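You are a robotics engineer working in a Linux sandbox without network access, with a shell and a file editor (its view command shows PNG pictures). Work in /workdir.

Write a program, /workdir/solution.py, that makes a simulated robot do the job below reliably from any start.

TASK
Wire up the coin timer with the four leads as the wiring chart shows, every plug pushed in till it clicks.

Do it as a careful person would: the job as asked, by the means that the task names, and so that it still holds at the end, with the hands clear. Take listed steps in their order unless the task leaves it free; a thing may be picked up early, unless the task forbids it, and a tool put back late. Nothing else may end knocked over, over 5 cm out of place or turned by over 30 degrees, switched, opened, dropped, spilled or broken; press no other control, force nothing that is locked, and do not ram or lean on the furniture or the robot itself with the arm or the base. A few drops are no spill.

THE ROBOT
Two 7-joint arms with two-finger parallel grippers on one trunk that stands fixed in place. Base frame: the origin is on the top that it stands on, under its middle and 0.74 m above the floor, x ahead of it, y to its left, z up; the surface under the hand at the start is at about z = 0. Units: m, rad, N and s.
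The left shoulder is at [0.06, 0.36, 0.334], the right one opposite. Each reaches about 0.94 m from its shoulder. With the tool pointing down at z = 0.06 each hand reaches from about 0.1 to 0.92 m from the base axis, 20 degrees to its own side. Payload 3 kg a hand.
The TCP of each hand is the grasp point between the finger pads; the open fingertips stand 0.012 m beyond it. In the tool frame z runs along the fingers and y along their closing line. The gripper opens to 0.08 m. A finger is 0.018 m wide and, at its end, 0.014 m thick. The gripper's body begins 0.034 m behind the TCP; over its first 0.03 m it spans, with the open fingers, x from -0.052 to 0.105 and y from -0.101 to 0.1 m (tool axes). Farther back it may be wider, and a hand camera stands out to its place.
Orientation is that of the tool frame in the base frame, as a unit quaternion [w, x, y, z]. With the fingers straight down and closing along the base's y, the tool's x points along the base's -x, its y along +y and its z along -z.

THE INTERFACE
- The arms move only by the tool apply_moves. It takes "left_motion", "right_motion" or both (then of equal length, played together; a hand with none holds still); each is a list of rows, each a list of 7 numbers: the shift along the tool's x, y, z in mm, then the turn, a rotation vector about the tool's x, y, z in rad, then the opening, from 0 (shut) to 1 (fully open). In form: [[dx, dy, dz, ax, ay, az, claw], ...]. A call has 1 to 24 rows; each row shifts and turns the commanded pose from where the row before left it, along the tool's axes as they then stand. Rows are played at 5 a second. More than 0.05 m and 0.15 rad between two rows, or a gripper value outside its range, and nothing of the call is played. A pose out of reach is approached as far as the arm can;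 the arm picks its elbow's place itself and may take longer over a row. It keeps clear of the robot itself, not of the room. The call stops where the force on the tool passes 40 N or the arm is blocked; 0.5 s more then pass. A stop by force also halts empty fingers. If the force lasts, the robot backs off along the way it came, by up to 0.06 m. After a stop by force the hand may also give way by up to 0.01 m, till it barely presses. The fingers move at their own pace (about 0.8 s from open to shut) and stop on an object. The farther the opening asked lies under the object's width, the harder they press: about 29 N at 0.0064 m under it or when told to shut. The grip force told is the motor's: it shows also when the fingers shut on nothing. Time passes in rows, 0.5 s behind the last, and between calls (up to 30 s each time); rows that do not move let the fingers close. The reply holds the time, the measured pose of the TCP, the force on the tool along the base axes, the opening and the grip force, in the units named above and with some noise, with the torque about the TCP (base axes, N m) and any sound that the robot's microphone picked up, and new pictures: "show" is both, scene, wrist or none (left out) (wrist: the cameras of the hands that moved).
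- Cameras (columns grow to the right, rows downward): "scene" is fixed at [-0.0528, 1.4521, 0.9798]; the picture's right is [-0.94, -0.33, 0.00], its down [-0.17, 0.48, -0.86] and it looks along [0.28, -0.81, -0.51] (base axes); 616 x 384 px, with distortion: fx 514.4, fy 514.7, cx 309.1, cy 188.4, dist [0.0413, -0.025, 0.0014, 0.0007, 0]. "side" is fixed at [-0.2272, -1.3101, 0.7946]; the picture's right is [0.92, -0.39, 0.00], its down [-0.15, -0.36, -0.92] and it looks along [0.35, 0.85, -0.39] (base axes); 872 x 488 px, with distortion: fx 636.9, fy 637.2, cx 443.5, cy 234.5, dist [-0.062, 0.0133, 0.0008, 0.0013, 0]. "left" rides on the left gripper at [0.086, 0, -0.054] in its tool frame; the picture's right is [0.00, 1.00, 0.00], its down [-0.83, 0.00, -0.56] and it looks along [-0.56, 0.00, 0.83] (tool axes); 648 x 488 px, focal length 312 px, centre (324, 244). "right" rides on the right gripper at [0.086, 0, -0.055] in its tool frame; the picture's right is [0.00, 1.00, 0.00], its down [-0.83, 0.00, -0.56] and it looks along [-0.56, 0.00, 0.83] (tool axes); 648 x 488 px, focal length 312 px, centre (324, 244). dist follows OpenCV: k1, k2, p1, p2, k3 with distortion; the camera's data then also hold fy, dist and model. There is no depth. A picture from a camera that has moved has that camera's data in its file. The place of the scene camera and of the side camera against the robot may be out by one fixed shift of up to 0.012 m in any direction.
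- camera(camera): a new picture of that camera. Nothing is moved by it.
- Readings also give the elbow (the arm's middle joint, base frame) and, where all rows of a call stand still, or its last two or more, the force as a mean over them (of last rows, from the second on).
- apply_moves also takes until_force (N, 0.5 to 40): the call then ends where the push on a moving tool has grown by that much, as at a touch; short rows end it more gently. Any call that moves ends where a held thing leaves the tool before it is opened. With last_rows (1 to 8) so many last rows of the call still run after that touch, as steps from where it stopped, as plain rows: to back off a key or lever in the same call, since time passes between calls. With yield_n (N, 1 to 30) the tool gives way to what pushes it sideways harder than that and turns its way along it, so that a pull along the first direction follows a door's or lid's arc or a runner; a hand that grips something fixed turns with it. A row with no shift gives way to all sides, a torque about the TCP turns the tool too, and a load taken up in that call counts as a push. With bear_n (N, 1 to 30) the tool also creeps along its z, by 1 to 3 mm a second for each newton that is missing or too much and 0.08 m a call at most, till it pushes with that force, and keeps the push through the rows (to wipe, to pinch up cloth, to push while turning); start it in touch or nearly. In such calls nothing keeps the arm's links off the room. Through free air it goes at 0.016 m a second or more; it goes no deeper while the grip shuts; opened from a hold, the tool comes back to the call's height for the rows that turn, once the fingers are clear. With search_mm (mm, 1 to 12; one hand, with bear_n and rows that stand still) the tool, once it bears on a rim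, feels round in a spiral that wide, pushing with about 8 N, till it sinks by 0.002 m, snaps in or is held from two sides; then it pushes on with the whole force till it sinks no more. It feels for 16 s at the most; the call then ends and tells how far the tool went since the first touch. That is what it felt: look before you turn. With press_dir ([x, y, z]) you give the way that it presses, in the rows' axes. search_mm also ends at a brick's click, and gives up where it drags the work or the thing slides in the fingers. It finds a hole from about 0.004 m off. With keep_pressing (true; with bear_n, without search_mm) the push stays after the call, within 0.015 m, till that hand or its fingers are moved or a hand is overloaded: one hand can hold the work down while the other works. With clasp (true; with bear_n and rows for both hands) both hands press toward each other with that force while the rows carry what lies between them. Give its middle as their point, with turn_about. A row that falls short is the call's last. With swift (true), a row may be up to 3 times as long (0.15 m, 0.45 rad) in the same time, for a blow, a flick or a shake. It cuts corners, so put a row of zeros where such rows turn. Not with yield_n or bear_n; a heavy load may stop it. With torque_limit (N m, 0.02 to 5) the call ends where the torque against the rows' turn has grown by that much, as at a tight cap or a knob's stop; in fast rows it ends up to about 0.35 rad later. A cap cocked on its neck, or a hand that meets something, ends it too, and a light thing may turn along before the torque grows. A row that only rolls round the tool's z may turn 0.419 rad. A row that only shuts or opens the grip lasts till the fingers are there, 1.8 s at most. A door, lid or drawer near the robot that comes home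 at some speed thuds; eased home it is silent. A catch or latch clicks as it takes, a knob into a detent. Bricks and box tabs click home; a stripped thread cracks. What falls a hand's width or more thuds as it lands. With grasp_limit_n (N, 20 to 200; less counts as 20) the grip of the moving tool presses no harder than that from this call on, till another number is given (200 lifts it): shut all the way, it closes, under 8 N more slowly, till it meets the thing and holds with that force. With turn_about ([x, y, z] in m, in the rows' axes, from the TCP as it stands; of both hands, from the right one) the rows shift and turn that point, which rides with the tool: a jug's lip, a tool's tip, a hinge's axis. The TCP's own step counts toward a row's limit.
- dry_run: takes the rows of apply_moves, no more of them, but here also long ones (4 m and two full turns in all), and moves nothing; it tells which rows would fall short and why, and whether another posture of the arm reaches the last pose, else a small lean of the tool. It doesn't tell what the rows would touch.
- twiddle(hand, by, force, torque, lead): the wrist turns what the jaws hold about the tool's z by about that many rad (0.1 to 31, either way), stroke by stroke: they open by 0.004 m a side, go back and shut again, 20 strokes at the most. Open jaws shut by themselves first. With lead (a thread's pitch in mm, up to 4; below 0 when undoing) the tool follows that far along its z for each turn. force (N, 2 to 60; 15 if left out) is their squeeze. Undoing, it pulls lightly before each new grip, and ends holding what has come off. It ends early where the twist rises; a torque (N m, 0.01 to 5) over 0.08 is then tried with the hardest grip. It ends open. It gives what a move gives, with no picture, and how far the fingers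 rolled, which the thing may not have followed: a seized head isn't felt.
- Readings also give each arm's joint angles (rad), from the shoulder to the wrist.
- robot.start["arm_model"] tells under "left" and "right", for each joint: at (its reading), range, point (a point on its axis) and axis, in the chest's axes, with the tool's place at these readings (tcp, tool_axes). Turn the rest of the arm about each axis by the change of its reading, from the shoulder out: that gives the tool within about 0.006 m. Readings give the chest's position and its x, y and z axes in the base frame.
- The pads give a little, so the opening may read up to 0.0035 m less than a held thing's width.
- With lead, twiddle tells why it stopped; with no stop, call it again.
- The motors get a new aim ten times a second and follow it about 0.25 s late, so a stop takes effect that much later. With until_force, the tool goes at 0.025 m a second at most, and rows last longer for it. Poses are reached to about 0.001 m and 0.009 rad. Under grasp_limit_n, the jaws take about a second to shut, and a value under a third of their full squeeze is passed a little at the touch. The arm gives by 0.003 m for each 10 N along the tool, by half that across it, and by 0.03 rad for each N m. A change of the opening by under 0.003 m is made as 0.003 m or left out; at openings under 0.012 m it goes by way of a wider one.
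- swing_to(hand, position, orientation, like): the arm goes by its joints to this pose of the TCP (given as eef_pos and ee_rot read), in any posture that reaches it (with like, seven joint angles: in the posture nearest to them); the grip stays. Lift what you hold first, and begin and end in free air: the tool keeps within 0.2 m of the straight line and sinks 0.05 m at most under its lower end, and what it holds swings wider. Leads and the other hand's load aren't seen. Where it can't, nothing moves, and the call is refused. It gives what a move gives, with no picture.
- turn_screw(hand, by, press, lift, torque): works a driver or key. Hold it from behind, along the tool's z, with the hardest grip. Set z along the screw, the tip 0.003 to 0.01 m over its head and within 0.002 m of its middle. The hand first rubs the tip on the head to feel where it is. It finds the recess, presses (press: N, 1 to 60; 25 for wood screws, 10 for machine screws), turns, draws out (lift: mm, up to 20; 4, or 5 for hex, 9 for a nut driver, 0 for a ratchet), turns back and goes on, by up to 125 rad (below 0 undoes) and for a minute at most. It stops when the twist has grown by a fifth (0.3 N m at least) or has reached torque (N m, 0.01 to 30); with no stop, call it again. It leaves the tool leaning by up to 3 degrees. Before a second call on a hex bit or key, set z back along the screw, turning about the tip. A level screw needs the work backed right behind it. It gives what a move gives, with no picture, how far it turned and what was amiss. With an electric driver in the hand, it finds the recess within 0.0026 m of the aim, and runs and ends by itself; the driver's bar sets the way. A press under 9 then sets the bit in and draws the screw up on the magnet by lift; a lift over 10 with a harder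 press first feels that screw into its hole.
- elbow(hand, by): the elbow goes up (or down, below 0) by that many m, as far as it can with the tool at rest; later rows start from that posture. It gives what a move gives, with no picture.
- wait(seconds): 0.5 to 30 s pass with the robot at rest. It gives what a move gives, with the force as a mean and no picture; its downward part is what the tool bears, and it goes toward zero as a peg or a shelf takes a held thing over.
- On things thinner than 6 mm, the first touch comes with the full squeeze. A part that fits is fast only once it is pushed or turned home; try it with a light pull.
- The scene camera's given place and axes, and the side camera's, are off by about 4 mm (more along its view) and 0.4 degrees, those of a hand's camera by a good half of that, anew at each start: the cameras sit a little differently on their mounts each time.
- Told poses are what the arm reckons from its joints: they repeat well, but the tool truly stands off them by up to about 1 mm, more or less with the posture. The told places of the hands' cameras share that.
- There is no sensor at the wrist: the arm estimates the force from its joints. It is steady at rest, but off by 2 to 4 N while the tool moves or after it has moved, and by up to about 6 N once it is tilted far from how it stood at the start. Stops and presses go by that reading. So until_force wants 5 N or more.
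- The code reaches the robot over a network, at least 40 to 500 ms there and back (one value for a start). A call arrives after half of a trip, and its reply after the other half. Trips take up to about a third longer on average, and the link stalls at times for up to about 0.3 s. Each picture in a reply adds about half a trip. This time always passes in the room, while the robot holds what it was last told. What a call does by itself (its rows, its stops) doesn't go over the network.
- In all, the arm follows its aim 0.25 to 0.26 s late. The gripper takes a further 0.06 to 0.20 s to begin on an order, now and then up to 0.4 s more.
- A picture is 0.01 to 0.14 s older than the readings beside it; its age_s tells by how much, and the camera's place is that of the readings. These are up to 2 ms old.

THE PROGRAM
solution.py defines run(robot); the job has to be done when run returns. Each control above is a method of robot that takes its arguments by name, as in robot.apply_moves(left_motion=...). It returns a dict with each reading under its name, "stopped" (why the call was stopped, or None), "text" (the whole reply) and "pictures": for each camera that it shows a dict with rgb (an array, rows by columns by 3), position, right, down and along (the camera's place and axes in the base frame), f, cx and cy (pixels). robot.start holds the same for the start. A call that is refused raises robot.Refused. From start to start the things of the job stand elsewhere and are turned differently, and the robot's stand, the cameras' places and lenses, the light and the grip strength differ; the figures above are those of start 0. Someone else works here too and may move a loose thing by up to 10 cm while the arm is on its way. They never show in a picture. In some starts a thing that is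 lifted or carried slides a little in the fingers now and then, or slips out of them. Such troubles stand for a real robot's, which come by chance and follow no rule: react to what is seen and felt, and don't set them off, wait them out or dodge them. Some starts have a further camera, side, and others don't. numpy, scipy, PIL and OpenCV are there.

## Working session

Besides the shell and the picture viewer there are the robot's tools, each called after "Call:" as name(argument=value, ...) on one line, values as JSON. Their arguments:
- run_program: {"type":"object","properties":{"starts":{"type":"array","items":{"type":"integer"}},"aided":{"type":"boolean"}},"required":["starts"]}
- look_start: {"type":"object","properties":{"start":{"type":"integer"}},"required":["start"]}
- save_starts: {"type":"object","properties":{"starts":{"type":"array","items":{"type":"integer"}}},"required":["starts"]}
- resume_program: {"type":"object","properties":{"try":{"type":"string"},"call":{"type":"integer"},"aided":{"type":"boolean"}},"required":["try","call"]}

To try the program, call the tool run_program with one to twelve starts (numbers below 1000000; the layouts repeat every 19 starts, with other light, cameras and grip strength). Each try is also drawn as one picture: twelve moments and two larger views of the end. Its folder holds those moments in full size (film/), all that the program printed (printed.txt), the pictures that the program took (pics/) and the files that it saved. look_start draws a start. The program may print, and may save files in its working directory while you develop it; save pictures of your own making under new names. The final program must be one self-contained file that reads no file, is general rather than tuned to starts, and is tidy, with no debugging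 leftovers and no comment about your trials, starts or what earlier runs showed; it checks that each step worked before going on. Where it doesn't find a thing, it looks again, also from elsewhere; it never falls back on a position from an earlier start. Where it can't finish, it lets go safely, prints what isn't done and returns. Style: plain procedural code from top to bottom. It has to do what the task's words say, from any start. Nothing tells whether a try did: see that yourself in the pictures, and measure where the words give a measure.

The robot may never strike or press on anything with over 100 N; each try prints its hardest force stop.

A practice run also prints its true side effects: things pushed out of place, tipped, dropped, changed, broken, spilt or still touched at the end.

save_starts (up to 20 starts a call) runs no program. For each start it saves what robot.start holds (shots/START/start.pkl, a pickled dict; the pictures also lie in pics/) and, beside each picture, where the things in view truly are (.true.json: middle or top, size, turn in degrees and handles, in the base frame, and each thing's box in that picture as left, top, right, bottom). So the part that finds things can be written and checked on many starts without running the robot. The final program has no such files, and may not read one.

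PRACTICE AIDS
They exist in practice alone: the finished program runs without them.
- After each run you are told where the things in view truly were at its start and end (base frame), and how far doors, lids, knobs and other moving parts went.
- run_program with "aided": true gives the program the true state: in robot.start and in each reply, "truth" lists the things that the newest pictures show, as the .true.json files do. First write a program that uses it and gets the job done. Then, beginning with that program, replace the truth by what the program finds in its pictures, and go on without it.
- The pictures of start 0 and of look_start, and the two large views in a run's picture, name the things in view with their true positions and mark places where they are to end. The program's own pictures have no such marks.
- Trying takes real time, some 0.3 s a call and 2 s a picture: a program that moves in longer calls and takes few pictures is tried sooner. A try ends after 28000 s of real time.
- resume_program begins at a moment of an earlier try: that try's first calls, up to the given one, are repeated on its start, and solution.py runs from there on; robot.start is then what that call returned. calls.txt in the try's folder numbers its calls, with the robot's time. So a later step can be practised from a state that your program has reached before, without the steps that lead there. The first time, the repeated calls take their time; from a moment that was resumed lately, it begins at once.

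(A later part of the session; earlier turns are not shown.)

```bash
cd /workdir; ls; ls dev; wc -l dev/main.py dev/hook.py; cat dev/mk.sh
```

```text
__pycache__
dev
pics
runs
shots
solution.py
start0
bk.py
cam.py
e1.py
e10.py
e2.py
e3.py
e4.py
e5.py
e6.py
e7.py
e8.py
e9.py
ev.py
hook.py
kin.py
layouts.pkl
lg.py
lib0.py
lib1.py
lib2.py
m0.jpg
m1.jpg
m_left.jpg
m_right.jpg
m_scene.jpg
m_side.jpg
main.py
main_v1.py
main_v2.py
main_v3.py
mk.sh
mont.py
off.py
p1.py
p10.py
p11.py
p12.py
p13.py
p2.py
p3.py
p4.py
p5.py
p6.py
p7.pkl
p7.py
p8.py
p9.py
per.py
picks.pkl
probe1.py
res.npy
rs.py
s.png
sheet.py
show.py
sim.py
survey.pkl
sv.py
t1.py
t10.py
t11.py
t12.py
t13.py
t14.py
t15.py
t16.py
t17.py
t18.py
t19.py
t2.py
t20.py
t21.py
t22.py
t23.py
t24.py
t3.py
t4.py
t5.py
t6.py
t7.py
t8.py
t9.py
x1.py
 1163 dev/main.py
  101 dev/hook.py
 1264 total
cd /workdir; cat dev/main.py dev/hook.py > solution.py; python -m py_compile solution.py
```

```bash
cd /workdir; sed -n 1,520p dev/main.py
```

```text
"""Wire the coin timer: push both plugs of each of the four leads into their ports till they click.

The hand cameras find the rig and the plugs. One arm works at a time while the other waits aside.
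After every step the bench is looked over again, and the next step is chosen from what is seen.
Lengths are in metres and angles in degrees, in the base frame, unless a comment says otherwise.
"""
from collections import Counter
from itertools import permutations, product
from types import SimpleNamespace

import cv2
import numpy as np
from scipy.spatial.transform import Rotation

# The wiring chart: each lead's two ports, the left one first.
WIRING = {
    'red': ('POWER SUPPLY', 'timer POWER'),
    'yellow': ('COIN ACCEPTOR', 'timer COIN'),
    'green': ('timer LOCK', 'LID LOCK'),
    'blue': ('timer VALVE', 'WATER VALVE'),
}
# The rig: how far each port lies to the left of the timer's middle, and how high.
PORTS = {
    'POWER SUPPLY': .267, 'COIN ACCEPTOR': .163, 'timer POWER': .0727, 'timer LOCK': .0242,
    'timer COIN': -.0242, 'timer VALVE': -.0727, 'LID LOCK': -.163, 'WATER VALVE': -.267,
}
PORT_Z = .0422
LEAD = {port: colour for colour, ports in WIRING.items() for port in ports}
MATE = {port: mate for ports in WIRING.values() for port, mate in (ports, ports[::-1])}
# The leads: the range of hues of each, which ones have flat tips, and a plug's body.
HUES = {'red': (-14, 12), 'yellow': (45, 66), 'green': (82, 150), 'blue': (215, 242)}
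FLAT = ('yellow', 'green')
BODY = np.array([.028, .016, .014])

# A plug is held at its rear, fingers leaning forward, so that the hand stays clear of the boxes.
LEAN = 30
HOLD = np.array([-.0125, 0, .0092])
OPEN, AJAR, SHUT = .08, .026, 0.
CARRY_Z, SHALLOW = .08, .0025
# A lead's length between its plugs, and how far apart they can be before the one drags the other.
LENGTH, SPAN = .42, .29
# The spots where a plug may lie: how far before the rig, and how far to the left of its middle.
BACKS, LEFTS = np.arange(1, 9) * .025, np.arange(-30, 31) * .0125
MOST_STEPS, BEAM = 45, 80
HANDS = ('left', 'right')
PARKED = np.array([0, -.1, -1.15, 1.9, 0, 1.4, -.8])
# Edges of a dark finger pad in mm (tool axes, y from its inner face): from, to, outward.
PAD_EDGES = [
    ((9, 9.6, -4), (9, 9.6, 9), (0, 1, 0)),
    ((8, 8.55, -5), (-8, 9.25, -4.6), (0, 1, 0)),
    ((9, 1, 10.1), (9, 8.5, 10.1), (0, 0, 1)),
    ((-9, 1.5, -4.6), (-9, 8, -4.6), (0, 0, -1)),
    ((-9, .7, -3), (-9, .7, 2), (0, -1, 0)),
]
X, Y, Z = np.eye(3)
norm = np.linalg.norm


class Stuck(Exception):
    """The work cannot go on."""


# ---------------------------------------------------------------- geometry

def grid(*axes):
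    return np.stack(np.meshgrid(*axes, indexing='ij'), -1)


def ramp(value, zero, one):
    return np.clip((value - zero) / (one - zero), 0, 1)


def wrap(angle):
    return (angle + 180) % 360 - 180


def turned(heading, rise=0):
    """Axes whose x points along a heading and rises by an angle."""
    return Rotation.from_euler('ZY', [heading, -rise], degrees=True).as_matrix()


def tool(heading, lean):
    """The tool's axes with the fingers leaning from straight down toward a heading."""
    return turned(heading, lean) @ np.diag([-1., 1, -1])


def turn_between(a, b):
    return Rotation.from_matrix(a.T @ b).as_rotvec()


def steps(path, shift, turn):
    """A path of poses (place, axes), cut into steps no longer than shift and turn (rad)."""
    poses = [path[0]]
    for (p, a), (q, b) in zip(path, path[1:]):
        spin = turn_between(a, b)
        count = int(max(norm(q - p, axis=-1).max() / shift, norm(spin) / turn)) + 1
        for part in np.arange(1, count + 1) / count:
            poses.append((p + (q - p) * part, a @ Rotation.from_rotvec(spin * part).as_matrix()))
    return poses


def port_place(s, port):
    return np.array([s.face, s.middle + PORTS[port], PORT_Z])


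def seated_plug(s, port):
    """A plug is [x, y, z, heading] of its body's middle."""
    return np.append(port_place(s, port) - X * BODY[0] / 2, 0)


# ---------------------------------------------------------------- room for the hand and the arm

def hand_boxes(opening):
    """The hand as boxes (low corner, high corner) in the tool's axes."""
    half = opening * 500
    boxes = [((-20, -101, -105), (20, 101, -36)), ((-52, -17, -88), (-20, 17, -45)),
             ((76, -14, -80), (104, 14, -48)), ((-45, -75, -230), (45, 75, -105))]
    for side in (1, -1):
        boxes += [((-9, side * half, -6), (9, side * (half + 14), 11)),
                  ((-10, side * (half + 9), -36), (10, side * (half + 26), -16))]
    return np.sort(np.array(boxes), axis=1) / 1000


def hand_points(places, axes, opening):
    points = np.concatenate([grid(*np.linspace(*box, 3).T).reshape(-1, 3) for box in hand_boxes(opening)])
    return points @ axes.transpose(0, 2, 1) + places[:, None]


def room(s, points):
    """How far points are from the rig, from all that stands beyond and beside it, and from the arms' feet."""
    x, y, z = np.moveaxis(points - [s.face, s.middle, 0], -1, 0)
    foot = np.hypot(points[..., 0] - .06, np.abs(points[..., 1]) - .36)
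    pole = np.hypot(points[..., 0] - .05 + .25 * z, points[..., 1])
    return np.min([
        np.max([-.016 - x, np.abs(y) - .33, z - .011], 0),
        np.max([-x, np.abs(y) - .31, z - .135], 0),
        np.maximum(.08 - x, z - .35),
        np.maximum(y + .374, z - .26),
        np.maximum(.58 - y, z - .35),
        np.maximum(foot - .085, z - .3),
        pole - np.where(z < .14, .07, .04),
    ], 0)


def hand_fits(s, path, opening, plugs=(), margin=.002):
    """Whether the hand goes along a path without meeting the bench, the rig or these plugs."""
    places, axes = map(np.array, zip(*steps(path, .008, .08)))
    points = hand_points(places, axes, opening)
    if points[..., 2].min() < 0 or room(s, points).min() < margin:
        return False
    boxes = hand_boxes(opening)
    for plug in plugs:
        skin = grid(np.linspace(-.02, .02, 7), [-.006, 0, .006], [0, .006]).reshape(-1, 3)
        local = (plug[:3] + skin @ turned(plug[3]).T - places[:, None]) @ axes
        local = local.reshape(-1, 1, 3)
        if ((local > boxes[:, 0]) & (local < boxes[:, 1])).all(2).any():
            return False
    return True


def arm_shape(s, hand, joints):
    """For rows of joint angles: the tool's place and axes, and a point and the axis of each joint."""
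    model = s.robot.start['arm_model'][hand]
    turn = np.tile(np.array(s.robot.start['chest axes']).T, (len(joints), 1, 1))
    shift = np.array(s.robot.start['chest position'])
    points, axes = [], []
    for point, axis, angle in zip(model['point'], model['axis'], (joints - model['at']).T):
        points.append(turn @ point + shift)
        axes.append(turn @ axis)
        turn = turn @ Rotation.from_rotvec(np.outer(angle, axis) / norm(axis)).as_matrix()
        shift = points[-1] - turn @ point
    return turn @ model['tcp'] + shift, turn @ np.array(model['tool_axes']).T, np.stack(points, 1), np.stack(axes, 1)


def arm_room(s, points):
    """The least room round the forearm and the wrist, also from the other arm; the elbow has to stay high."""
    links = np.concatenate([np.linspace(points[:, 3], points[:, 4], 5, axis=1), points[:, 6:]], 1)
    other_arm = norm(links[..., :2] - points[:, :1, :2] * [1, -1], axis=2) - .095
    return np.min([np.minimum(room(s, links), other_arm).min(1) - .06, points[:, 3, 2] - .3, points[:, 3, 0] + .22], 0)


def swing_room(points):
    """How much farther the forearm is from the other arm's shoulder than a swing by the joints needs."""
    shoulder = points[:, :1] * [1, -1, 1] + np.sign(points[:, :1, 1:2]) * Y * .15 + [.08, 0, .06]
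    return norm(np.linspace(points[:, 3], points[:, 4], 9, axis=1) - shoulder, axis=2).min(1) - .115


def reach(s, hand, joints, pose, rounds):
    """Least joint steps to a pose, as the arm takes them: the new joints, and how far (rad) from trouble."""
    low, high = np.array(s.robot.start['arm_model'][hand]['range']).T
    free = np.ones(joints.shape, bool)
    for _ in range(rounds):
        place, axes, points, spins = arm_shape(s, hand, joints)
        miss = np.c_[pose[0] - place, Rotation.from_matrix(pose[1] @ axes.transpose(0, 2, 1)).as_rotvec()]
        effect = np.concatenate([np.cross(spins, place[:, None] - points), spins], 2) * free[..., None]
        square = effect.transpose(0, 2, 1) @ effect + 1e-5 * np.eye(6)
        step = (effect @ np.linalg.solve(square, miss[..., None]))[..., 0]
        joints = np.clip(joints + step * .4 / np.maximum(np.abs(step).max(1, keepdims=True), .4), low, high)
        free = (free & (joints > low) & (joints < high)) | (rounds > 5)
    # The other joints make up for one at its stop, but a folded elbow brings the hand to its own arm.
    spare = np.minimum(joints - low, high - joints).min(1)
    slack = np.min([.11 + .75 * spare, 1.5 * (high[3] - .04 - joints[:, 3]), 10 * arm_room(s, points) + .05], 0)
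    return joints, np.where(norm(miss, axis=1) < .002, slack, -1)


def slack_along(s, hand, joints, path, shift=.025):
    """For rows of joint angles, the least distance (rad) from trouble as the tool follows a path."""
    joints, slack = reach(s, hand, joints, path[0], 3)
    for place, axes in steps(path, shift, 4 * shift):
        going = slack > .1
        if going.any():
            joints[going], here = reach(s, hand, joints[going], (np.broadcast_to(place, (len(joints), 3))[going], axes), 4)
            slack[going] = np.minimum(slack[going], here)
    return slack


def postures(s, path, hands):
    """Hands and first postures from which a path can be followed, the easiest first."""
    found = []
    for hand in hands:
        now = np.array(s.now[hand + '_joint angles'])
        seeds = s.dice.uniform([-1.5, -1, -2, 1, -2.8, -.5, -3.6], [2.8, 1.5, 2.5, 3, 2.8, 2, 2], (300, 7))
        first, slack = reach(s, hand, np.vstack([now, seeds]), path[0], 25)
        first = first[(slack > .16) & (swing_room(arm_shape(s, hand, first)[2]) > 0) & (first[:, 3] < 2.87)]
        slack = slack_along(s, hand, first, path) if len(first) else np.zeros(0)
        worth = np.minimum(slack, .45) - .025 * np.abs(first - now).max(1) + .05 * (hand == s.hand)
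        found += [(worth[row], hand, first[row]) for row in np.flatnonzero(slack > .1)]
    choices = []
    for _, hand, posture in sorted(found, key=lambda choice: -choice[0]):
        if all(hand != other or np.abs(posture - like).max() > .6 for other, like in choices):
            choices.append((hand, posture))
    return choices


# ---------------------------------------------------------------- moving

def tool_pose(s, hand=None):
    hand = hand or s.hand
    w, *xyz = s.now[hand + '_ee_rot']
    return np.array(s.now[hand + '_eef_pos']), Rotation.from_quat([*xyz, w]).as_matrix()


def width(s):
    return s.now[s.hand + '_width']


def play(s, rows, **options):
    """Plays rows with the working hand; tells whether they ran through."""
    for first in range(0, len(rows), 24):
        s.now = s.robot.apply_moves(**{s.hand + '_motion': rows[first:first + 24]}, **options)
        s.clicked |= 'snap' in str(s.now.get('heard'))
        if s.now['stopped']:
            return False
    return True


def rows_along(s, path, opening, shift, turn):
    poses = steps([tool_pose(s)] + path, shift, turn)
    return np.array([[*(a.T @ (q - p) * 1000), *turn_between(a, b), min(opening / OPEN, 1)]
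                     for (p, a), (q, b) in zip(poses, poses[1:])]).tolist()


def move(s, path, opening, shift=.025, **options):
    """Moves the working hand along a path of poses; tells whether it got to the end."""
    through = play(s, rows_along(s, path, opening, shift, .12), **options)
    place, axes = tool_pose(s)
    return through and norm(place - path[-1][0]) < .004 and norm(turn_between(axes, path[-1][1])) < .04


def can_follow(s, path):
    """Whether the arm can follow a path from where it stands, by its own reckoning too."""
    if slack_along(s, s.hand, np.array([s.now[s.hand + '_joint angles']]), [tool_pose(s)] + path)[0] < .1:
        return False
    cuts = (rows_along(s, path, AJAR, shift, 5 * shift) for shift in (.04, .07, .12, 1))
    rows = next(rows for rows in cuts if len(rows) <= 24)
    return 'fall short' not in s.robot.dry_run(**{s.hand + '_motion': rows})['text']


def grip(s, opening):
    play(s, [[0] * 6 + [opening / OPEN]] * 2)


def swing(s, goal, pose=None):
    """Takes the working arm through free air to a posture, in hops short enough to know its way."""
    now = np.array(s.now[s.hand + '_joint angles'])
    low, high = np.array(s.robot.start['arm_model'][s.hand]['range']).T
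    for spread in np.linspace(0, .8, 80):
        via = np.clip((now + goal) / 2 + s.dice.normal(0, spread, 7), low + .1, high - .1)
        places, axes, points, _ = arm_shape(s, s.hand, np.r_[np.linspace(now, via, 25), np.linspace(via, goal, 25)])
        outline = hand_points(places, axes, OPEN)
        clear = np.min([room(s, outline).min(1), outline[..., 2].min(1) - .1, arm_room(s, points) + .03, swing_room(points) + .025], 0)
        if clear.min() > min(.025, clear[0] - .003, clear[-1] - .003):
            break
    else:
        return False
    route = [now, via, goal] if spread else [now, goal]
    hops = np.concatenate([np.linspace(a, b, int(np.abs(b - a).max() / .9) + 2)[1:] for a, b in zip(route, route[1:])])
    poses = list(zip(*arm_shape(s, s.hand, hops)[:2]))
    for hop, (place, axes) in zip(hops, poses[:-1] + [pose or poses[-1]]):
        quaternion = np.roll(Rotation.from_matrix(axes).as_quat(), 1)
        try:
            s.now = s.robot.swing_to(hand=s.hand, position=place.tolist(), orientation=quaternion.tolist(), like=hop.tolist())
        except s.robot.Refused:
            return False
        if s.now['stopped']:
            return False
    return True


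def heading_of(axes):
    return np.degrees(np.arctan2(-axes[0, 1], axes[1, 1]))


def rise(s):
    """Takes the working hand back from the rig and up into free air."""
    place, axes = tool_pose(s)
    if place[2] < .19:
        back = place - axes @ Z * .03 + Z * .01
        move(s, [(back, axes), (np.append(back[:2], .21), axes)], width(s), .02)


def begin(s, path, hands=HANDS):
    """Brings a hand that can follow a path to its first pose, with the other arm parked."""
    for hand, posture in postures(s, path, hands)[:5]:
        if hand != s.hand and swing(s, PARKED):
            s.hand = hand
        if hand == s.hand and swing(s, posture, path[0]) and (len(path) == 1 or can_follow(s, path[1:])):
            return True
    return False


# ---------------------------------------------------------------- seeing

def project(camera, points):
    rays = points - camera['position']
    depth = np.maximum(rays @ camera['along'], .001)
    return np.stack([camera['cx'] - .5 + camera['f'] * (rays @ camera['right']) / depth,
                     camera['cy'] - .5 + camera['f'] * (rays @ camera['down']) / depth], -1)


def sample(camera, image, points, border=cv2.BORDER_CONSTANT):
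    """The image's values at a two-dimensional array of points in space."""
    pixels = project(camera, points).astype(np.float32)
    return cv2.remap(image, pixels[..., 0], pixels[..., 1], cv2.INTER_LINEAR, borderMode=border)


def outline(camera, points):
    """The convex outline of some points in the picture, in sixteenths of a pixel."""
    return cv2.convexHull((project(camera, points.reshape(-1, 3)) * 16).clip(-1e6, 1e6).astype(np.int32))


def bench_points(s):
    """The bench in front of the rig, at the height of a plug's middle, every 2 mm."""
    return grid(np.arange(.08, s.face - .008, .002), s.middle + np.arange(-.38, .56, .002), [BODY[2] / 2])[:, :, 0]


def colour_masks(s, camera, faintest):
    """For each lead, how much each pixel looks like it (0 to 1). The bench serves as the grey."""
    rgb = cv2.GaussianBlur(camera['rgb'].astype(np.float32), (0, 0), .7)
    bench = sample(camera, rgb, bench_points(s)[::5, ::5])
    if camera['position'][2] > .3 and bench.any():
        s.grey[s.hand] = np.median(bench[bench.any(2)], 0) + 1
    grey = s.grey[s.hand]
    hue, saturation, value = cv2.split(cv2.cvtColor(rgb * np.float32(grey.mean() / grey), cv2.COLOR_RGB2HSV))
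    vivid = ramp(saturation, .14, .32) * ramp(saturation * value, faintest, 3 * faintest)
    vivid = np.maximum(vivid, .8 * ramp(saturation, .06, .14) * ramp(value, 150, 190))
    # Yellow in the shade has the hue of the rig's wooden base, but is purer.
    wood = cv2.fillConvexPoly(np.ones_like(hue), outline(camera, grid([-.018, .02], [-.34, .34], [0, .012]) + [s.face, s.middle, 0]), 0, cv2.LINE_8, 4)
    hue += 14 * ramp(saturation + .4 * wood, .68, .82) * ((hue > 25) & (hue < 48))
    masks = {colour: vivid * ramp(np.abs(wrap(hue - (low + high) / 2)), (high - low) / 2 + 5, (high - low) / 2)
             for colour, (low, high) in HUES.items()}
    # Where red and green meet, they blend into yellow.
    masks['yellow'] *= 1 - np.minimum(*(cv2.dilate(masks[colour], np.ones((7, 7))) for colour in ('red', 'green')))
    return masks


def picture(s, faintest=10):
    """A new picture of the working hand's camera, with its corrected place and its colour masks."""
    camera = dict(s.robot.camera(camera=s.hand)['pictures'][s.hand])
    for key in ('position', 'right', 'down', 'along'):
        camera[key] = np.array(camera[key], float)
    camera['grey'] = np.log(camera['rgb'].astype(np.float32).mean(2) + 20)
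    camera['position'] += tool_pose(s)[1] @ s.camera_shift[s.hand]
    camera['masks'] = colour_masks(s, camera, faintest)
    return camera


def check_camera(s):
    """Finds how far the camera sits off its told place, from where it sees the open hand's pads."""
    camera = picture(s)
    place, axes = tool_pose(s)
    points = np.concatenate([np.linspace(a, b, 8) for a, b, _ in PAD_EDGES]) / 1000 + Y * width(s) / 2
    outward = np.repeat([edge[2] for edge in PAD_EDGES], 8, 0) / 1000
    points, outward = (np.r_[v, v * [1, -1, 1]] @ axes.T for v in (points, outward))
    shift = np.zeros(3)
    for span, gap in ((.01, 1.2), (.0016, .5), (.0004, .4)):
        shifts = shift + grid(*[np.linspace(-span, span, 21)] * 3).reshape(-1, 1, 3)
        inner, outer = (sample(camera, camera['grey'], place + points + side * outward - shifts) for side in (-gap, gap))
        contrast = np.tanh(2 * (outer - inner)).mean(1)
        shift = shifts[contrast.argmax(), 0]
    if contrast.max() > .55:
        s.camera_shift[s.hand] += axes.T @ shift
    return contrast.max() > .55


def port_rim(flat, across, up):
    """A port's bright rim (0 to 1) at these distances from its middle."""
    off = np.maximum(np.abs(across) - .0073, np.abs(up) - .0057) if flat else np.hypot(across, up) - .004
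    return np.exp(-(off / .0008) ** 2).astype(np.float32)


def find_timer(camera, faces, middles):
    """Where the picture shows the timer's row of four ports: how well, x of the face, y of the middle."""
    step = middles[1] - middles[0]
    across, ups = np.arange(-.094, .094, step), np.arange(-.024, .0145, step)
    y, z = np.moveaxis(grid(across, ups), -1, 0)
    drawing = np.full(y.shape + (3,), (25, 70, 115), np.float32)
    for colour, ports in WIRING.items():
        for offset in (PORTS[port] for port in ports if port.startswith('timer')):
            drawing[(np.abs(y - offset) < .014) & (np.abs(z) < .013)] = 20
            drawing += 70 * port_rim(colour in FLAT, y - offset, z)[..., None]
    ys = middles[0] + across[0] + step * np.arange(len(middles) + len(across) - 1)
    found = []
    for face in faces:
        front = sample(camera, camera['rgb'].astype(np.float32), grid([face], ys, PORT_Z + ups)[0])
        match = cv2.matchTemplate(front, drawing, cv2.TM_CCOEFF_NORMED)[:, 0] * ramp(front.std(), 3, 6)
        found.append((match.max(), face, middles[match.argmax()]))
    return max(found)


def find_port(camera, place, flat):
    """A port's middle on the face near the place given, and how well it is seen."""
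    inner, outer = np.arange(-36, 37) * .00025, np.arange(-52, 53) * .00025
    front = sample(camera, camera['grey'], place + grid([0], outer, outer)[0])
    rim = port_rim(flat, *np.moveaxis(grid(inner, inner), -1, 0))
    _, quality, _, (up, across) = cv2.minMaxLoc(cv2.matchTemplate(front, rim, cv2.TM_CCOEFF_NORMED))
    return place + np.array([0, across - 16, up - 16]) * .00025, quality


def plug_outline(camera, plug):
    """A plug's body and the start of its cable, as two convex outlines in the picture."""
    body = grid(*np.outer(BODY / 2 - .0004, [-1, 1])).reshape(-1, 3)
    ring = np.array([[0, 1, 0], [0, 0, 1], [0, -1, 0], [0, 0, -1]])
    tail = np.r_[ring * .004 - X * .014, ring * .0022 - X * .036]
    axes = turned(*plug[3:])
    return [outline(camera, plug[:3] + part @ axes.T) for part in (body, tail)]


def plug_cover(camera, plug, image):
    """The image's sum within a plug's outline, and the outline's area."""
    parts = plug_outline(camera, plug)
    corners = np.concatenate(parts)[:, 0] // 16
    low = np.clip(corners.min(0) - 2, 0, np.array(image.shape[::-1]) - 1)
    patch = image[low[1]:max(corners[:, 1].max() + 3, low[1] + 1), low[0]:max(corners[:, 0].max() + 3, low[0] + 1)]
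    inside = np.zeros(patch.shape, np.uint8)
    for part in parts:
        cv2.fillConvexPoly(inside, (part - low * 16).astype(np.int32), 255, cv2.LINE_AA, 4)
    return float((patch * inside).sum()) / 255, cv2.contourArea(parts[0]) / 256 * 1.25


def evidence(camera, colour):
    """1 where a pixel has the lead's colour, 0 where another lead may hide it, else -1."""
    own = camera['masks'][colour]
    hidden = cv2.dilate(np.max([camera['masks'][other] for other in WIRING if other != colour], 0), np.ones((3, 3)))
    return cv2.GaussianBlur(own - (1 - own) * (1 - hidden), (0, 0), .8)


def fit_plug(views, plug, free=(0, 1, 3)):
    """Shifts and turns a plug till its outline fits some (camera, evidence) best; gives it, and how well it fits."""
    areas = [plug_cover(camera, plug, image)[1] for camera, image in views]

    def fit(guess):
        return np.mean([plug_cover(camera, guess, image)[0] / area for (camera, image), area in zip(views, areas)])

    best = fit(plug)
    for size in (1, .5, .25, .12):
        changes = np.diag([.002, .002, .002, 8, 4])[list(free), :len(plug)] * size
        for _ in range(12):
            score, guess = max(((fit(plug + change), plug + change) for change in np.r_[changes, -changes]), key=lambda pair: pair[0])
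            if score <= best:
                break
            best, plug = score, guess
    return plug, best


def blot_out(camera, plug, image):
    for part in plug_outline(camera, plug):
        cv2.fillConvexPoly(image, part, -1, cv2.LINE_8, 4)
        cv2.polylines(image, [part], True, -1, 6, cv2.LINE_8, 4)


def find_plugs(s, camera, colour):
    """The plugs of a lead that lie on the bench in this picture, the clearest first."""
    image, bench = evidence(camera, colour), bench_points(s)
    seated = s.filled.intersection(WIRING[colour])
    for port in seated:
        blot_out(camera, seated_plug(s, port), image)
    plugs = []
    while len(plugs) + len(seated) < 2:
        top = sample(camera, image.clip(0), bench)
        blobs = cv2.GaussianBlur(top, (0, 0), 2.5) - 1.5 * cv2.blur(top, (31, 31))
        fits = []
        while not fits or (len(fits) < 12 and blobs.max() > .15):
            spot = bench[np.unravel_index(blobs.argmax(), blobs.shape)]
            blobs[norm(bench - spot, axis=2) < .012] = -1
            guesses = [np.append(spot, heading) for heading in range(-180, 180, 20)]
            guesses.sort(key=lambda plug: np.divide(*plug_cover(camera, plug, image)))
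            fits += [fit_plug([(camera, image)], guess) for guess in guesses[-3:] + [guesses[-1] + [0, 0, 0, 180]]]
        # A plug has little of its own colour round it.
        fits = [(plug, quality - 2 * max(0, clutter(camera, [colour], plug, .03, .03) - .3)) for plug, quality in fits]
        plug, quality = max(fits, key=lambda pair: pair[1])
        if quality < .15:
            break
        plugs.append(np.append(plug[:3], wrap(plug[3])))
        blot_out(camera, plug, image)
    return plugs


def follow_cable(camera, colour, plug):
    """Places and headings along the cable behind a plug, as far as it is clearly seen."""
```

```bash
cd /workdir; sed -n 520,860p dev/main.py
```

```text
    """Places and headings along the cable behind a plug, as far as it is clearly seen."""
    place, heading = plug[:3] * [1, 1, 0] + turned(plug[3]) @ [-.024, 0, .003], plug[3]
    trail = []
    for _ in range(7):
        headings = heading + np.arange(-24, 25, 3)
        backward = -np.array([turned(guess) @ X for guess in headings])
        ahead = place + backward[:, None] * np.linspace(.004, .022, 10)[:, None]
        seen = sample(camera, camera['masks'][colour], ahead).mean(1)
        best = (seen - .002 * np.abs(headings - heading)).argmax()
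        if seen[best] < .15:
            break
        place, heading = place + backward[best] * .01, headings[best]
        trail.append(np.append(place, heading))
    return trail


def clutter(camera, colours, spot, length, breadth):
    """The share of a patch of the bench round a spot that these leads cover."""
    patch = grid(np.arange(-length, length, .001), np.arange(-breadth, breadth, .001), [0])[:, :, 0]
    points = spot[:3] + patch @ turned(spot[3]).T
    return sum(float((sample(camera, camera['masks'][colour], points) > .4).mean()) for colour in colours)


def crossings(s, camera):
    """The pairs of leads (upper, lower) where the one is seen to interrupt the other."""
    bench = grid(np.arange(.08, s.face - .02, .0015), s.middle + np.arange(-.36, .34, .0015), [.003])[:, :, 0]
    tops = {colour: sample(camera, mask, bench) for colour, mask in camera['masks'].items()}
    lines = [np.outer([-11, -8, -5, 5, 8, 11], turned(heading)[:2, 0]).round().astype(int) for heading in range(0, 180, 8)]
    gaps = {colour: np.max([np.min([np.roll(top, shift, (0, 1)) for shift in line], 0) for line in lines], 0) - top
            for colour, top in tops.items()}
    over = {(upper, lower): (tops[upper] * gaps[lower].clip(0)).sum() for upper, lower in permutations(WIRING, 2)}
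    return {pair for pair in over if over[pair] > 1.5 + over[pair[::-1]]}


# ---------------------------------------------------------------- looking the bench over

def go_to(s, pose):
    """Takes whichever hand suits to a pose in free air."""
    rise(s)
    return begin(s, [pose], [s.hand]) or begin(s, [pose])


def get_ready(s):
    """Lifts both hands, checks their cameras and parks them."""
    for s.hand in HANDS:
        place, axes = tool_pose(s)
        move(s, [(np.append(place[:2], max(place[2], .44)), axes)], OPEN)
    for s.hand in HANDS:
        checked = check_camera(s)
        if not any(swing(s, PARKED) for _ in range(3)):
            raise Stuck('an arm cannot be moved aside')
        if not checked:
            check_camera(s)


def find_rig(s):
    """Finds the timer from high up, then measures it from nearer by."""
    for x, y in ((.28, .1), (.28, -.1), (.28, .3), (.2, .1), (.36, 0), (.36, .2)):
        if not go_to(s, (np.array([x, y, .38]), tool(0, 0))):
            continue
        quality, face, middle = find_timer(picture(s), np.arange(.28, .7, .004), np.arange(-.3, .5, .002))
        if quality < .4:
            continue
        unknown, s.face, s.middle = (s.face, s.middle), face, middle
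        if go_to(s, (np.array([face - .11, middle, .21]), tool(0, 12))):
            around = np.arange(-.02, .02, .0005)
            quality, s.face, s.middle = find_timer(picture(s), face + around, middle + around)
            if quality > .55:
                return
        s.face, s.middle = unknown
    raise Stuck('the timer was not found')


def cable_points(s, colour):
    """Points along a lead as the survey shows it. Near a port that holds it, it hangs above the bench."""
    points = bench_points(s)
    for port in s.filled.intersection(WIRING[colour]):
        near = np.abs(points[..., 1] - port_place(s, port)[1]) < .07
        points[near, 2] = (.003 + .039 * ramp(s.face - points[..., 0], .13, .045))[near]
    top = sample(s.view, s.view['masks'][colour], points)
    thin = (cv2.blur(top, (3, 3)) > .25) & (cv2.blur(top, (25, 25)) < .35) & (points[..., 0] < s.face - .025)
    return np.unique((points[thin][:, :2] / .008).round(), axis=0) * .008


def survey(s, offset):
    """Looks down on the bench: which ports hold their plug, and where the plug for each other port lies."""
    if not go_to(s, (np.array([s.face - .09, s.middle + .03, .36]) + offset, tool(0, -34))):
        raise Stuck('no arm reaches over the bench')
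    s.view = picture(s)
    shares = {port: np.divide(*plug_cover(s.view, seated_plug(s, port), s.view['masks'][LEAD[port]])) for port in PORTS}
    s.filled = {port for port in PORTS if shares[port] > (.25 if port in s.home else .5)}
    s.home &= s.filled
    s.loose = {}
    for colour, ports in WIRING.items():
        plugs, empty = find_plugs(s, s.view, colour), [port for port in ports if port not in s.filled]
        left = Y + sum(turned(plug[3]) @ Y for plug in plugs)
        plugs.sort(key=lambda plug: -plug[:3] @ left)
        if len(plugs) < len(empty):
            empty.sort(key=lambda port: sum(abs(port_place(s, port)[1] - plug[1]) for plug in plugs))
        s.loose.update(zip(empty, plugs))
    s.cables = {colour: cable_points(s, colour) for colour in WIRING}
    s.crossed = crossings(s, s.view)


# ---------------------------------------------------------------- planning
# The plugs are numbered by their ports, in the order of the chart, so that plug i ^ 1 is the mate of plug i.
# A layout tells for each plug the number of its place: i is its port, 8 + i where it lies now, the rest are spots.
# Costs are counted in moves.

def spots_on_bench(s):
    backs, lefts = np.moveaxis(grid(BACKS, LEFTS).reshape(-1, 2), -1, 0)
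    return np.c_[s.face - backs, s.middle + lefts, np.tile([BODY[2] / 2, 0], (len(backs), 1))]


def spot_number(s, points):
    """The place number of the spot nearest to each point."""
    row, column = (np.interp(offset, values, range(len(values))).round().astype(int)
                   for offset, values in ((s.face - points[..., 0], BACKS), (points[..., 1] - s.middle, LEFTS)))
    return 16 + row * len(LEFTS) + column


def nearness(spots, places, spread):
    return np.exp(-(norm(spots[:, None, :2] - places[..., :2], axis=-1) / spread) ** 2)


def out_of_reach(s, way, heading, lean):
    """For each spot, how doubtful (0 to 1) it is that a hand can take a plug there and go on along a way."""
    spots = spots_on_bench(s)
    tried = spots.reshape(len(BACKS), -1, 4)[1::2, ::3].reshape(-1, 4) + [0, 0, 0, heading]
    fine = np.zeros(len(tried), bool)
    for hand in HANDS:
        ends = [posture for _, posture in postures(s, way[::-1], [hand])]
        if ends:
            plug, places = np.array([0, 0, 0, heading]), np.tile(tried[:, :3], (len(ends), 1))
            path = [(places + place, axes) for place, axes in way_down(plug, lean) + way_up(plug, lean)] + way
            fine |= (slack_along(s, hand, np.repeat(ends, len(tried), 0), path[::-1], .04) > .1).reshape(len(ends), -1).any(0)
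    fine &= [hand_fits(s, way_down(plug, lean)[-1:], AJAR) for plug in tried]
    weights = nearness(spots, tried, .025)
    return 1 - weights @ fine / weights.sum(1)


def size_up_reach(s):
    """What each spot adds to the cost of taking each plug there, and to that of going on to its port."""
    middle = np.array([s.face - .08, s.middle, BODY[2] / 2, 0])
    s.take_costs = np.tile(5 * out_of_reach(s, way_onto(middle, 10), 0, 10), (8, 1))
    goals = [seated_plug(s, port) for port in LEAD]
    s.port_costs = np.array([3 * out_of_reach(s, way_in(goal) + [holding(goal)], 20 * outward(i), LEAN) for i, goal in enumerate(goals)])


def outward(i):
    """1 for the left plug of a lead, -1 for the right one."""
    return 1 - 2 * (i % 2)


def layout_now(s):
    return tuple(i + 8 * (port not in s.filled) for i, port in enumerate(LEAD))


def sprung(i, plug, mate):
    """The heading that the stiff cable gives plug i, lying so far from its mate."""
    side, gap = outward(i), plug[:2] - mate[:2]
    least = np.degrees(np.arctan2(-gap[0], side * gap[1])) + min(550 * (norm(gap) - .2), 60)
    return side * max(side * plug[3], least) if norm(gap) > .17 else plug[3]


def bow(ends):
    """Points along the cable between two plugs."""
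    part = np.linspace(0, 1, 36)[:, None]
    chord = ends[0, :2] + (ends[1, :2] - ends[0, :2]) * part ** 2 * (3 - 2 * part)
    first, last = np.c_[np.cos(np.radians(ends[:, 3])), np.sin(np.radians(ends[:, 3]))]
    bows = chord - np.linspace(0, .8, 21)[:, None, None] * part * (1 - part) * (first * (1 - part) + last * part)
    return bows[np.abs(norm(np.diff(bows, axis=1), axis=2).sum(1) - LENGTH).argmin()]


def foresee(s, i, pair):
    """What the lead of plugs i and i + 1 does in a pair of places.

    Gives how much (0 to 1) it hinders the fingers at each place, the places whose cable it would lie across,
    and by how much each of its own plugs is turned too far for the hand to fit before the rig.
    """
    if (i, pair) not in s.foreseen:
        ends, as_seen = s.places[list(pair)], pair == layout_now(s)[i:i + 2]
        for k in (0, 1):
            if pair[k] >= 8 and not as_seen:
                ends[k, 3] = sprung(k, ends[k], ends[1 - k])
        points = np.r_[ends[:, :2], s.cables[list(WIRING)[i // 2]] if as_seen else bow(ends)]
        widths = np.where(np.arange(len(points)) < 2, .024, .009)
        for seat in ends[np.array(pair) < 8]:
            widths = np.maximum(widths, .024 * ramp(norm(points - seat[:2], axis=1), .15, .1))
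        dx, dy = (points[:, k] - s.places[:, k, None] for k in (0, 1))
        cos, sin = (turn(np.radians(s.places[:, 3:])) for turn in (np.cos, np.sin))
        ahead, aside = dx * cos + dy * sin, dy * cos - dx * sin
        clear = (np.hypot(np.maximum(np.abs(ahead + .004) - .02, 0), aside) - widths).min(1)
        across = ((ahead < 0) & (ahead > -.16) & (np.abs(aside) < .012)).any(1)
        back = s.face - ends[:, 0]
        excess = np.abs(ends[:, 3]) - np.where(back < .095, np.degrees(np.arcsin(ramp(back, -.006, .095))), 90)
        s.foreseen[i, pair] = ramp(clear, .009 if as_seen else .016, 0), across, excess
    return s.foreseen[i, pair]


def others_on(s, layout, i):
    """How much the other leads hinder the fingers at each place."""
    return np.max([foresee(s, k, layout[k:k + 2])[0] for k in range(0, 8, 2) if k != i & 6], 0)


def troubles(s, layout, under, i):
    """How awkward (0 to 1) plug i is to grip, and what it costs to lift it from under other leads."""
    awkward = max(foresee(s, k, layout[k:k + 2])[0][layout[i]] for k in range(0, 8, 2) if k != i & 6)
    excess = foresee(s, i & 6, layout[i & 6:][:2])[2][i % 2]
    lifting = 0
    for k in under[i]:
        # The lead will stay hooked into a finished one, which is the worse the farther apart they belong.
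        apart = abs(s.places[k, 1] - s.places[i & 6, 1]) - .19
        lifting += .3 + 20 * max(apart, 0) if layout[k:k + 2] == (k, k + 1) else 1
    return max(awkward, min(max(excess, 0) / 35, 1) ** 2), lifting


def prepare_plan(s):
    """Lists the places, and what a move and the rest of a lead's way would cost with no other lead about.

    The tables have a row for each place of a plug and a column for each place of its mate.
    A plug that is not seen is taken to lie before its port.
    """
    seats = [seated_plug(s, port) for port in LEAD]
    s.places = np.vstack(seats + [s.loose.get(port, seat - [.1, 0, 0, 0]) for port, seat in zip(LEAD, seats)] + [spots_on_bench(s)])
    s.foreseen, s.barred = {}, np.zeros((8, len(s.places)))
    s.taking, s.going_on = (costs[:, spot_number(s, s.places) - 16] for costs in (s.take_costs, s.port_costs))
    number, back = np.arange(len(s.places)), s.face - s.places[:, 0]
    gap = s.places[:, :2] - s.places[:, None, :2]
    length = norm(gap, axis=2)
    behind = (gap[..., 0] + (-.07 - gap[..., 0]) * ramp(length, SPAN, SPAN + .08)).clip(-.2, .2)
    trailing = s.places[:, None, :2] + np.stack([behind, np.sign(gap[..., 1]) * np.sqrt(SPAN ** 2 - behind ** 2)], 2)
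    s.dragged = np.where((length > SPAN) & (number >= 8), spot_number(s, trailing), number)
    pulling = np.where(number < 8, 50 * ramp(length, SPAN - .04, SPAN + .06) ** 2, .5 * ramp(length, SPAN - .05, SPAN) + 2 * (length - SPAN).clip(0))
    own = np.where((number >= 16) & (back > .04) & (back < .16), 2 * np.abs(back - .09), 99)
    s.moving = [1 + np.where(number == i, 0, own)[:, None] + pulling + 8 * ramp(-gap[..., 1] * outward(i), .07, 0) for i in range(8)]
    s.walking = np.full((8,) + length.shape, 99.)
    for i in list(range(8)) * 6:
        s.walking[i, i, i ^ 1] = 0
        total = s.moving[i] + np.take_along_axis(s.walking[i], s.dragged, 1)
        left = np.where(number < 8, 99, s.taking[i])[:, None] + np.minimum(total[16:].min(0), s.going_on[i, :, None] + total[i])
        s.walking[i] = np.minimum(left, s.walking[i])
        s.walking[i ^ 1] = s.walking[i].T


def placing_costs(s, layout, i):
    """What it costs to put plug i at each place in this layout, with what its mate would be dragged across."""
    mate, covered = layout[i ^ 1], others_on(s, layout, i)
    costs = s.moving[i][:, mate] + 2.5 * covered * (np.arange(len(covered)) >= 16) + s.barred[i] * (layout == layout_now(s))
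    drags = s.dragged[:, mate] != mate
    way = s.places[s.dragged[drags, mate], None, :2] - s.places[mate, :2]
    met = covered[spot_number(s, s.places[mate, :2] + way * np.linspace(.15, 1.15, 8)[:, None])]
    costs[drags] += met.max(1, initial=0) + 2 * met[:, -3:].mean(1)
    return costs


def best_spots(s, layout, i, count):
    """The best spots for plug i, apart from each other, with an eye to what the other leads will cover."""
    costs = placing_costs(s, layout, i) + s.walking[i, range(len(s.places)), s.dragged[:, layout[i ^ 1]]]
    costs += .3 * others_on(s, tuple(range(8)), i) + .5 * np.abs(s.places[:, 1] - s.places[i, 1])
    costs[:16] = np.inf
    spots = []
    for _ in range(count):
        spots.append(int(costs.argmin()))
        costs[norm(s.places[:, :2] - s.places[spots[-1], :2], axis=1) < .03] = np.inf
    return spots


def next_layouts(s, layout, under):
    """All sensible moves from a layout: the cost, the move (plug, place), and the layout and layering after it."""
    for i, port in enumerate(LEAD):
        if layout[i] == i or port not in s.loose:
            continue
        awkward, lifting = troubles(s, layout, under, i)
        costs = placing_costs(s, layout, i) + s.taking[i, layout[i]] + lifting + 2.5 * awkward
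        costs[i] += 3.5 * awkward + s.going_on[i, layout[i]]
        for place in [i] + best_spots(s, layout, i, 3):
            if costs[place] < 50:
                after = list(layout)
                after[i], after[i ^ 1] = place, int(s.dragged[place, layout[i ^ 1]])
                across = foresee(s, i & 6, tuple(after[i & 6:][:2]))[1]
                layers = [leads - {i & 6} | ({i & 6} if across[after[k]] and k != i ^ 1 else set()) for k, leads in enumerate(under)]
                layers = tuple(leads if after[k] == layout[k] else frozenset() for k, leads in enumerate(layers))
                snagging = (after[i ^ 1] != layout[i ^ 1]) * 1.5 * len(under[i ^ 1])
                yield costs[place] + snagging, (i, place), tuple(after), layers


def the_best(states, count):
    """The cheapest states; each one makes others with the same plugs in their ports seem dearer."""
    ranked, rivals = [], Counter()
    for state in sorted(states):
        seated = tuple(place < 8 for place in state[3])
        ranked.append((state[0] + .7 * rivals[seated], state))
        rivals[seated] += 1
    return [state for _, state in sorted(ranked)[:count]]


def plan(s):
    """The cheapest moves that bring every plug to its port, found by a beam search over unlike layouts."""
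    now, colours = layout_now(s), list(LEAD.values())
    under = tuple(frozenset(k for k in range(0, 8, 2) if (colours[k], colours[i]) in s.crossed and foresee(s, k, now[k:k + 2])[1][now[i]])
                  for i in range(8))
    # Layouts compete only with those that have the same plugs in their ports, and only the best of each kind goes on.
    stage, best = [(0, 0, (), now, under)], (np.inf, ())
    while stage:
        best, fresh, kinds, further = min(stage)[1:3], stage, {}, {}
        for _ in range(4):
            found = {}
            for _, spent, moves, layout, under in fresh:
                for cost, last, after, layers in next_layouts(s, layout, under):
                    walks = [s.walking[k][after[k:k + 2]] for k in range(0, 8, 2)]
                    kind = (*(min(place // 8, 2) for place in after), *(int(walk) for walk in walks))
                    if spent + cost + sum(walks) < kinds.get(kind, np.inf):
                        total = spent + cost + sum(walks) + sum(np.dot(troubles(s, after, layers, k), (2, .7)) for k in range(8) if after[k] != k)
                        if total < kinds.get(kind, np.inf):
                            kinds[kind] = total
                            (further if last[0] == last[1] else found)[kind] = (total, spent + cost, moves + (last,), after, layers)
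            fresh = the_best(found.values(), BEAM // 2)
        stage = the_best(further.values(), BEAM)
    s.cost = best[0]
    return best[1]


# ---------------------------------------------------------------- handling a plug

def plugs_besides(s, port):
    """Every plug on the bench or in a port but the one for this port."""
    return [s.loose.get(other, seated_plug(s, other)) for other in (s.filled | s.loose.keys()) - {port}]


def holding(plug, offset=(0, 0, 0), lean=LEAN):
    """The tool's pose that holds a plug, shifted in the plug's axes."""
    hold = HOLD * [lean / LEAN, 1, 1] - Z * .0025 * (1 - lean / LEAN)
    return plug[:3] + turned(plug[3]) @ (hold + offset), tool(plug[3], lean)


def skewed(plug, skew):
    """A plug as it lies once the closing fingers have turned it by an angle, which also squeezes it forward."""
    ahead = turned(plug[3] + skew) @ X
    return plug + np.append(ahead * (.008 + .00018 * abs(skew)) - turned(plug[3]) @ X * .008, skew)
```

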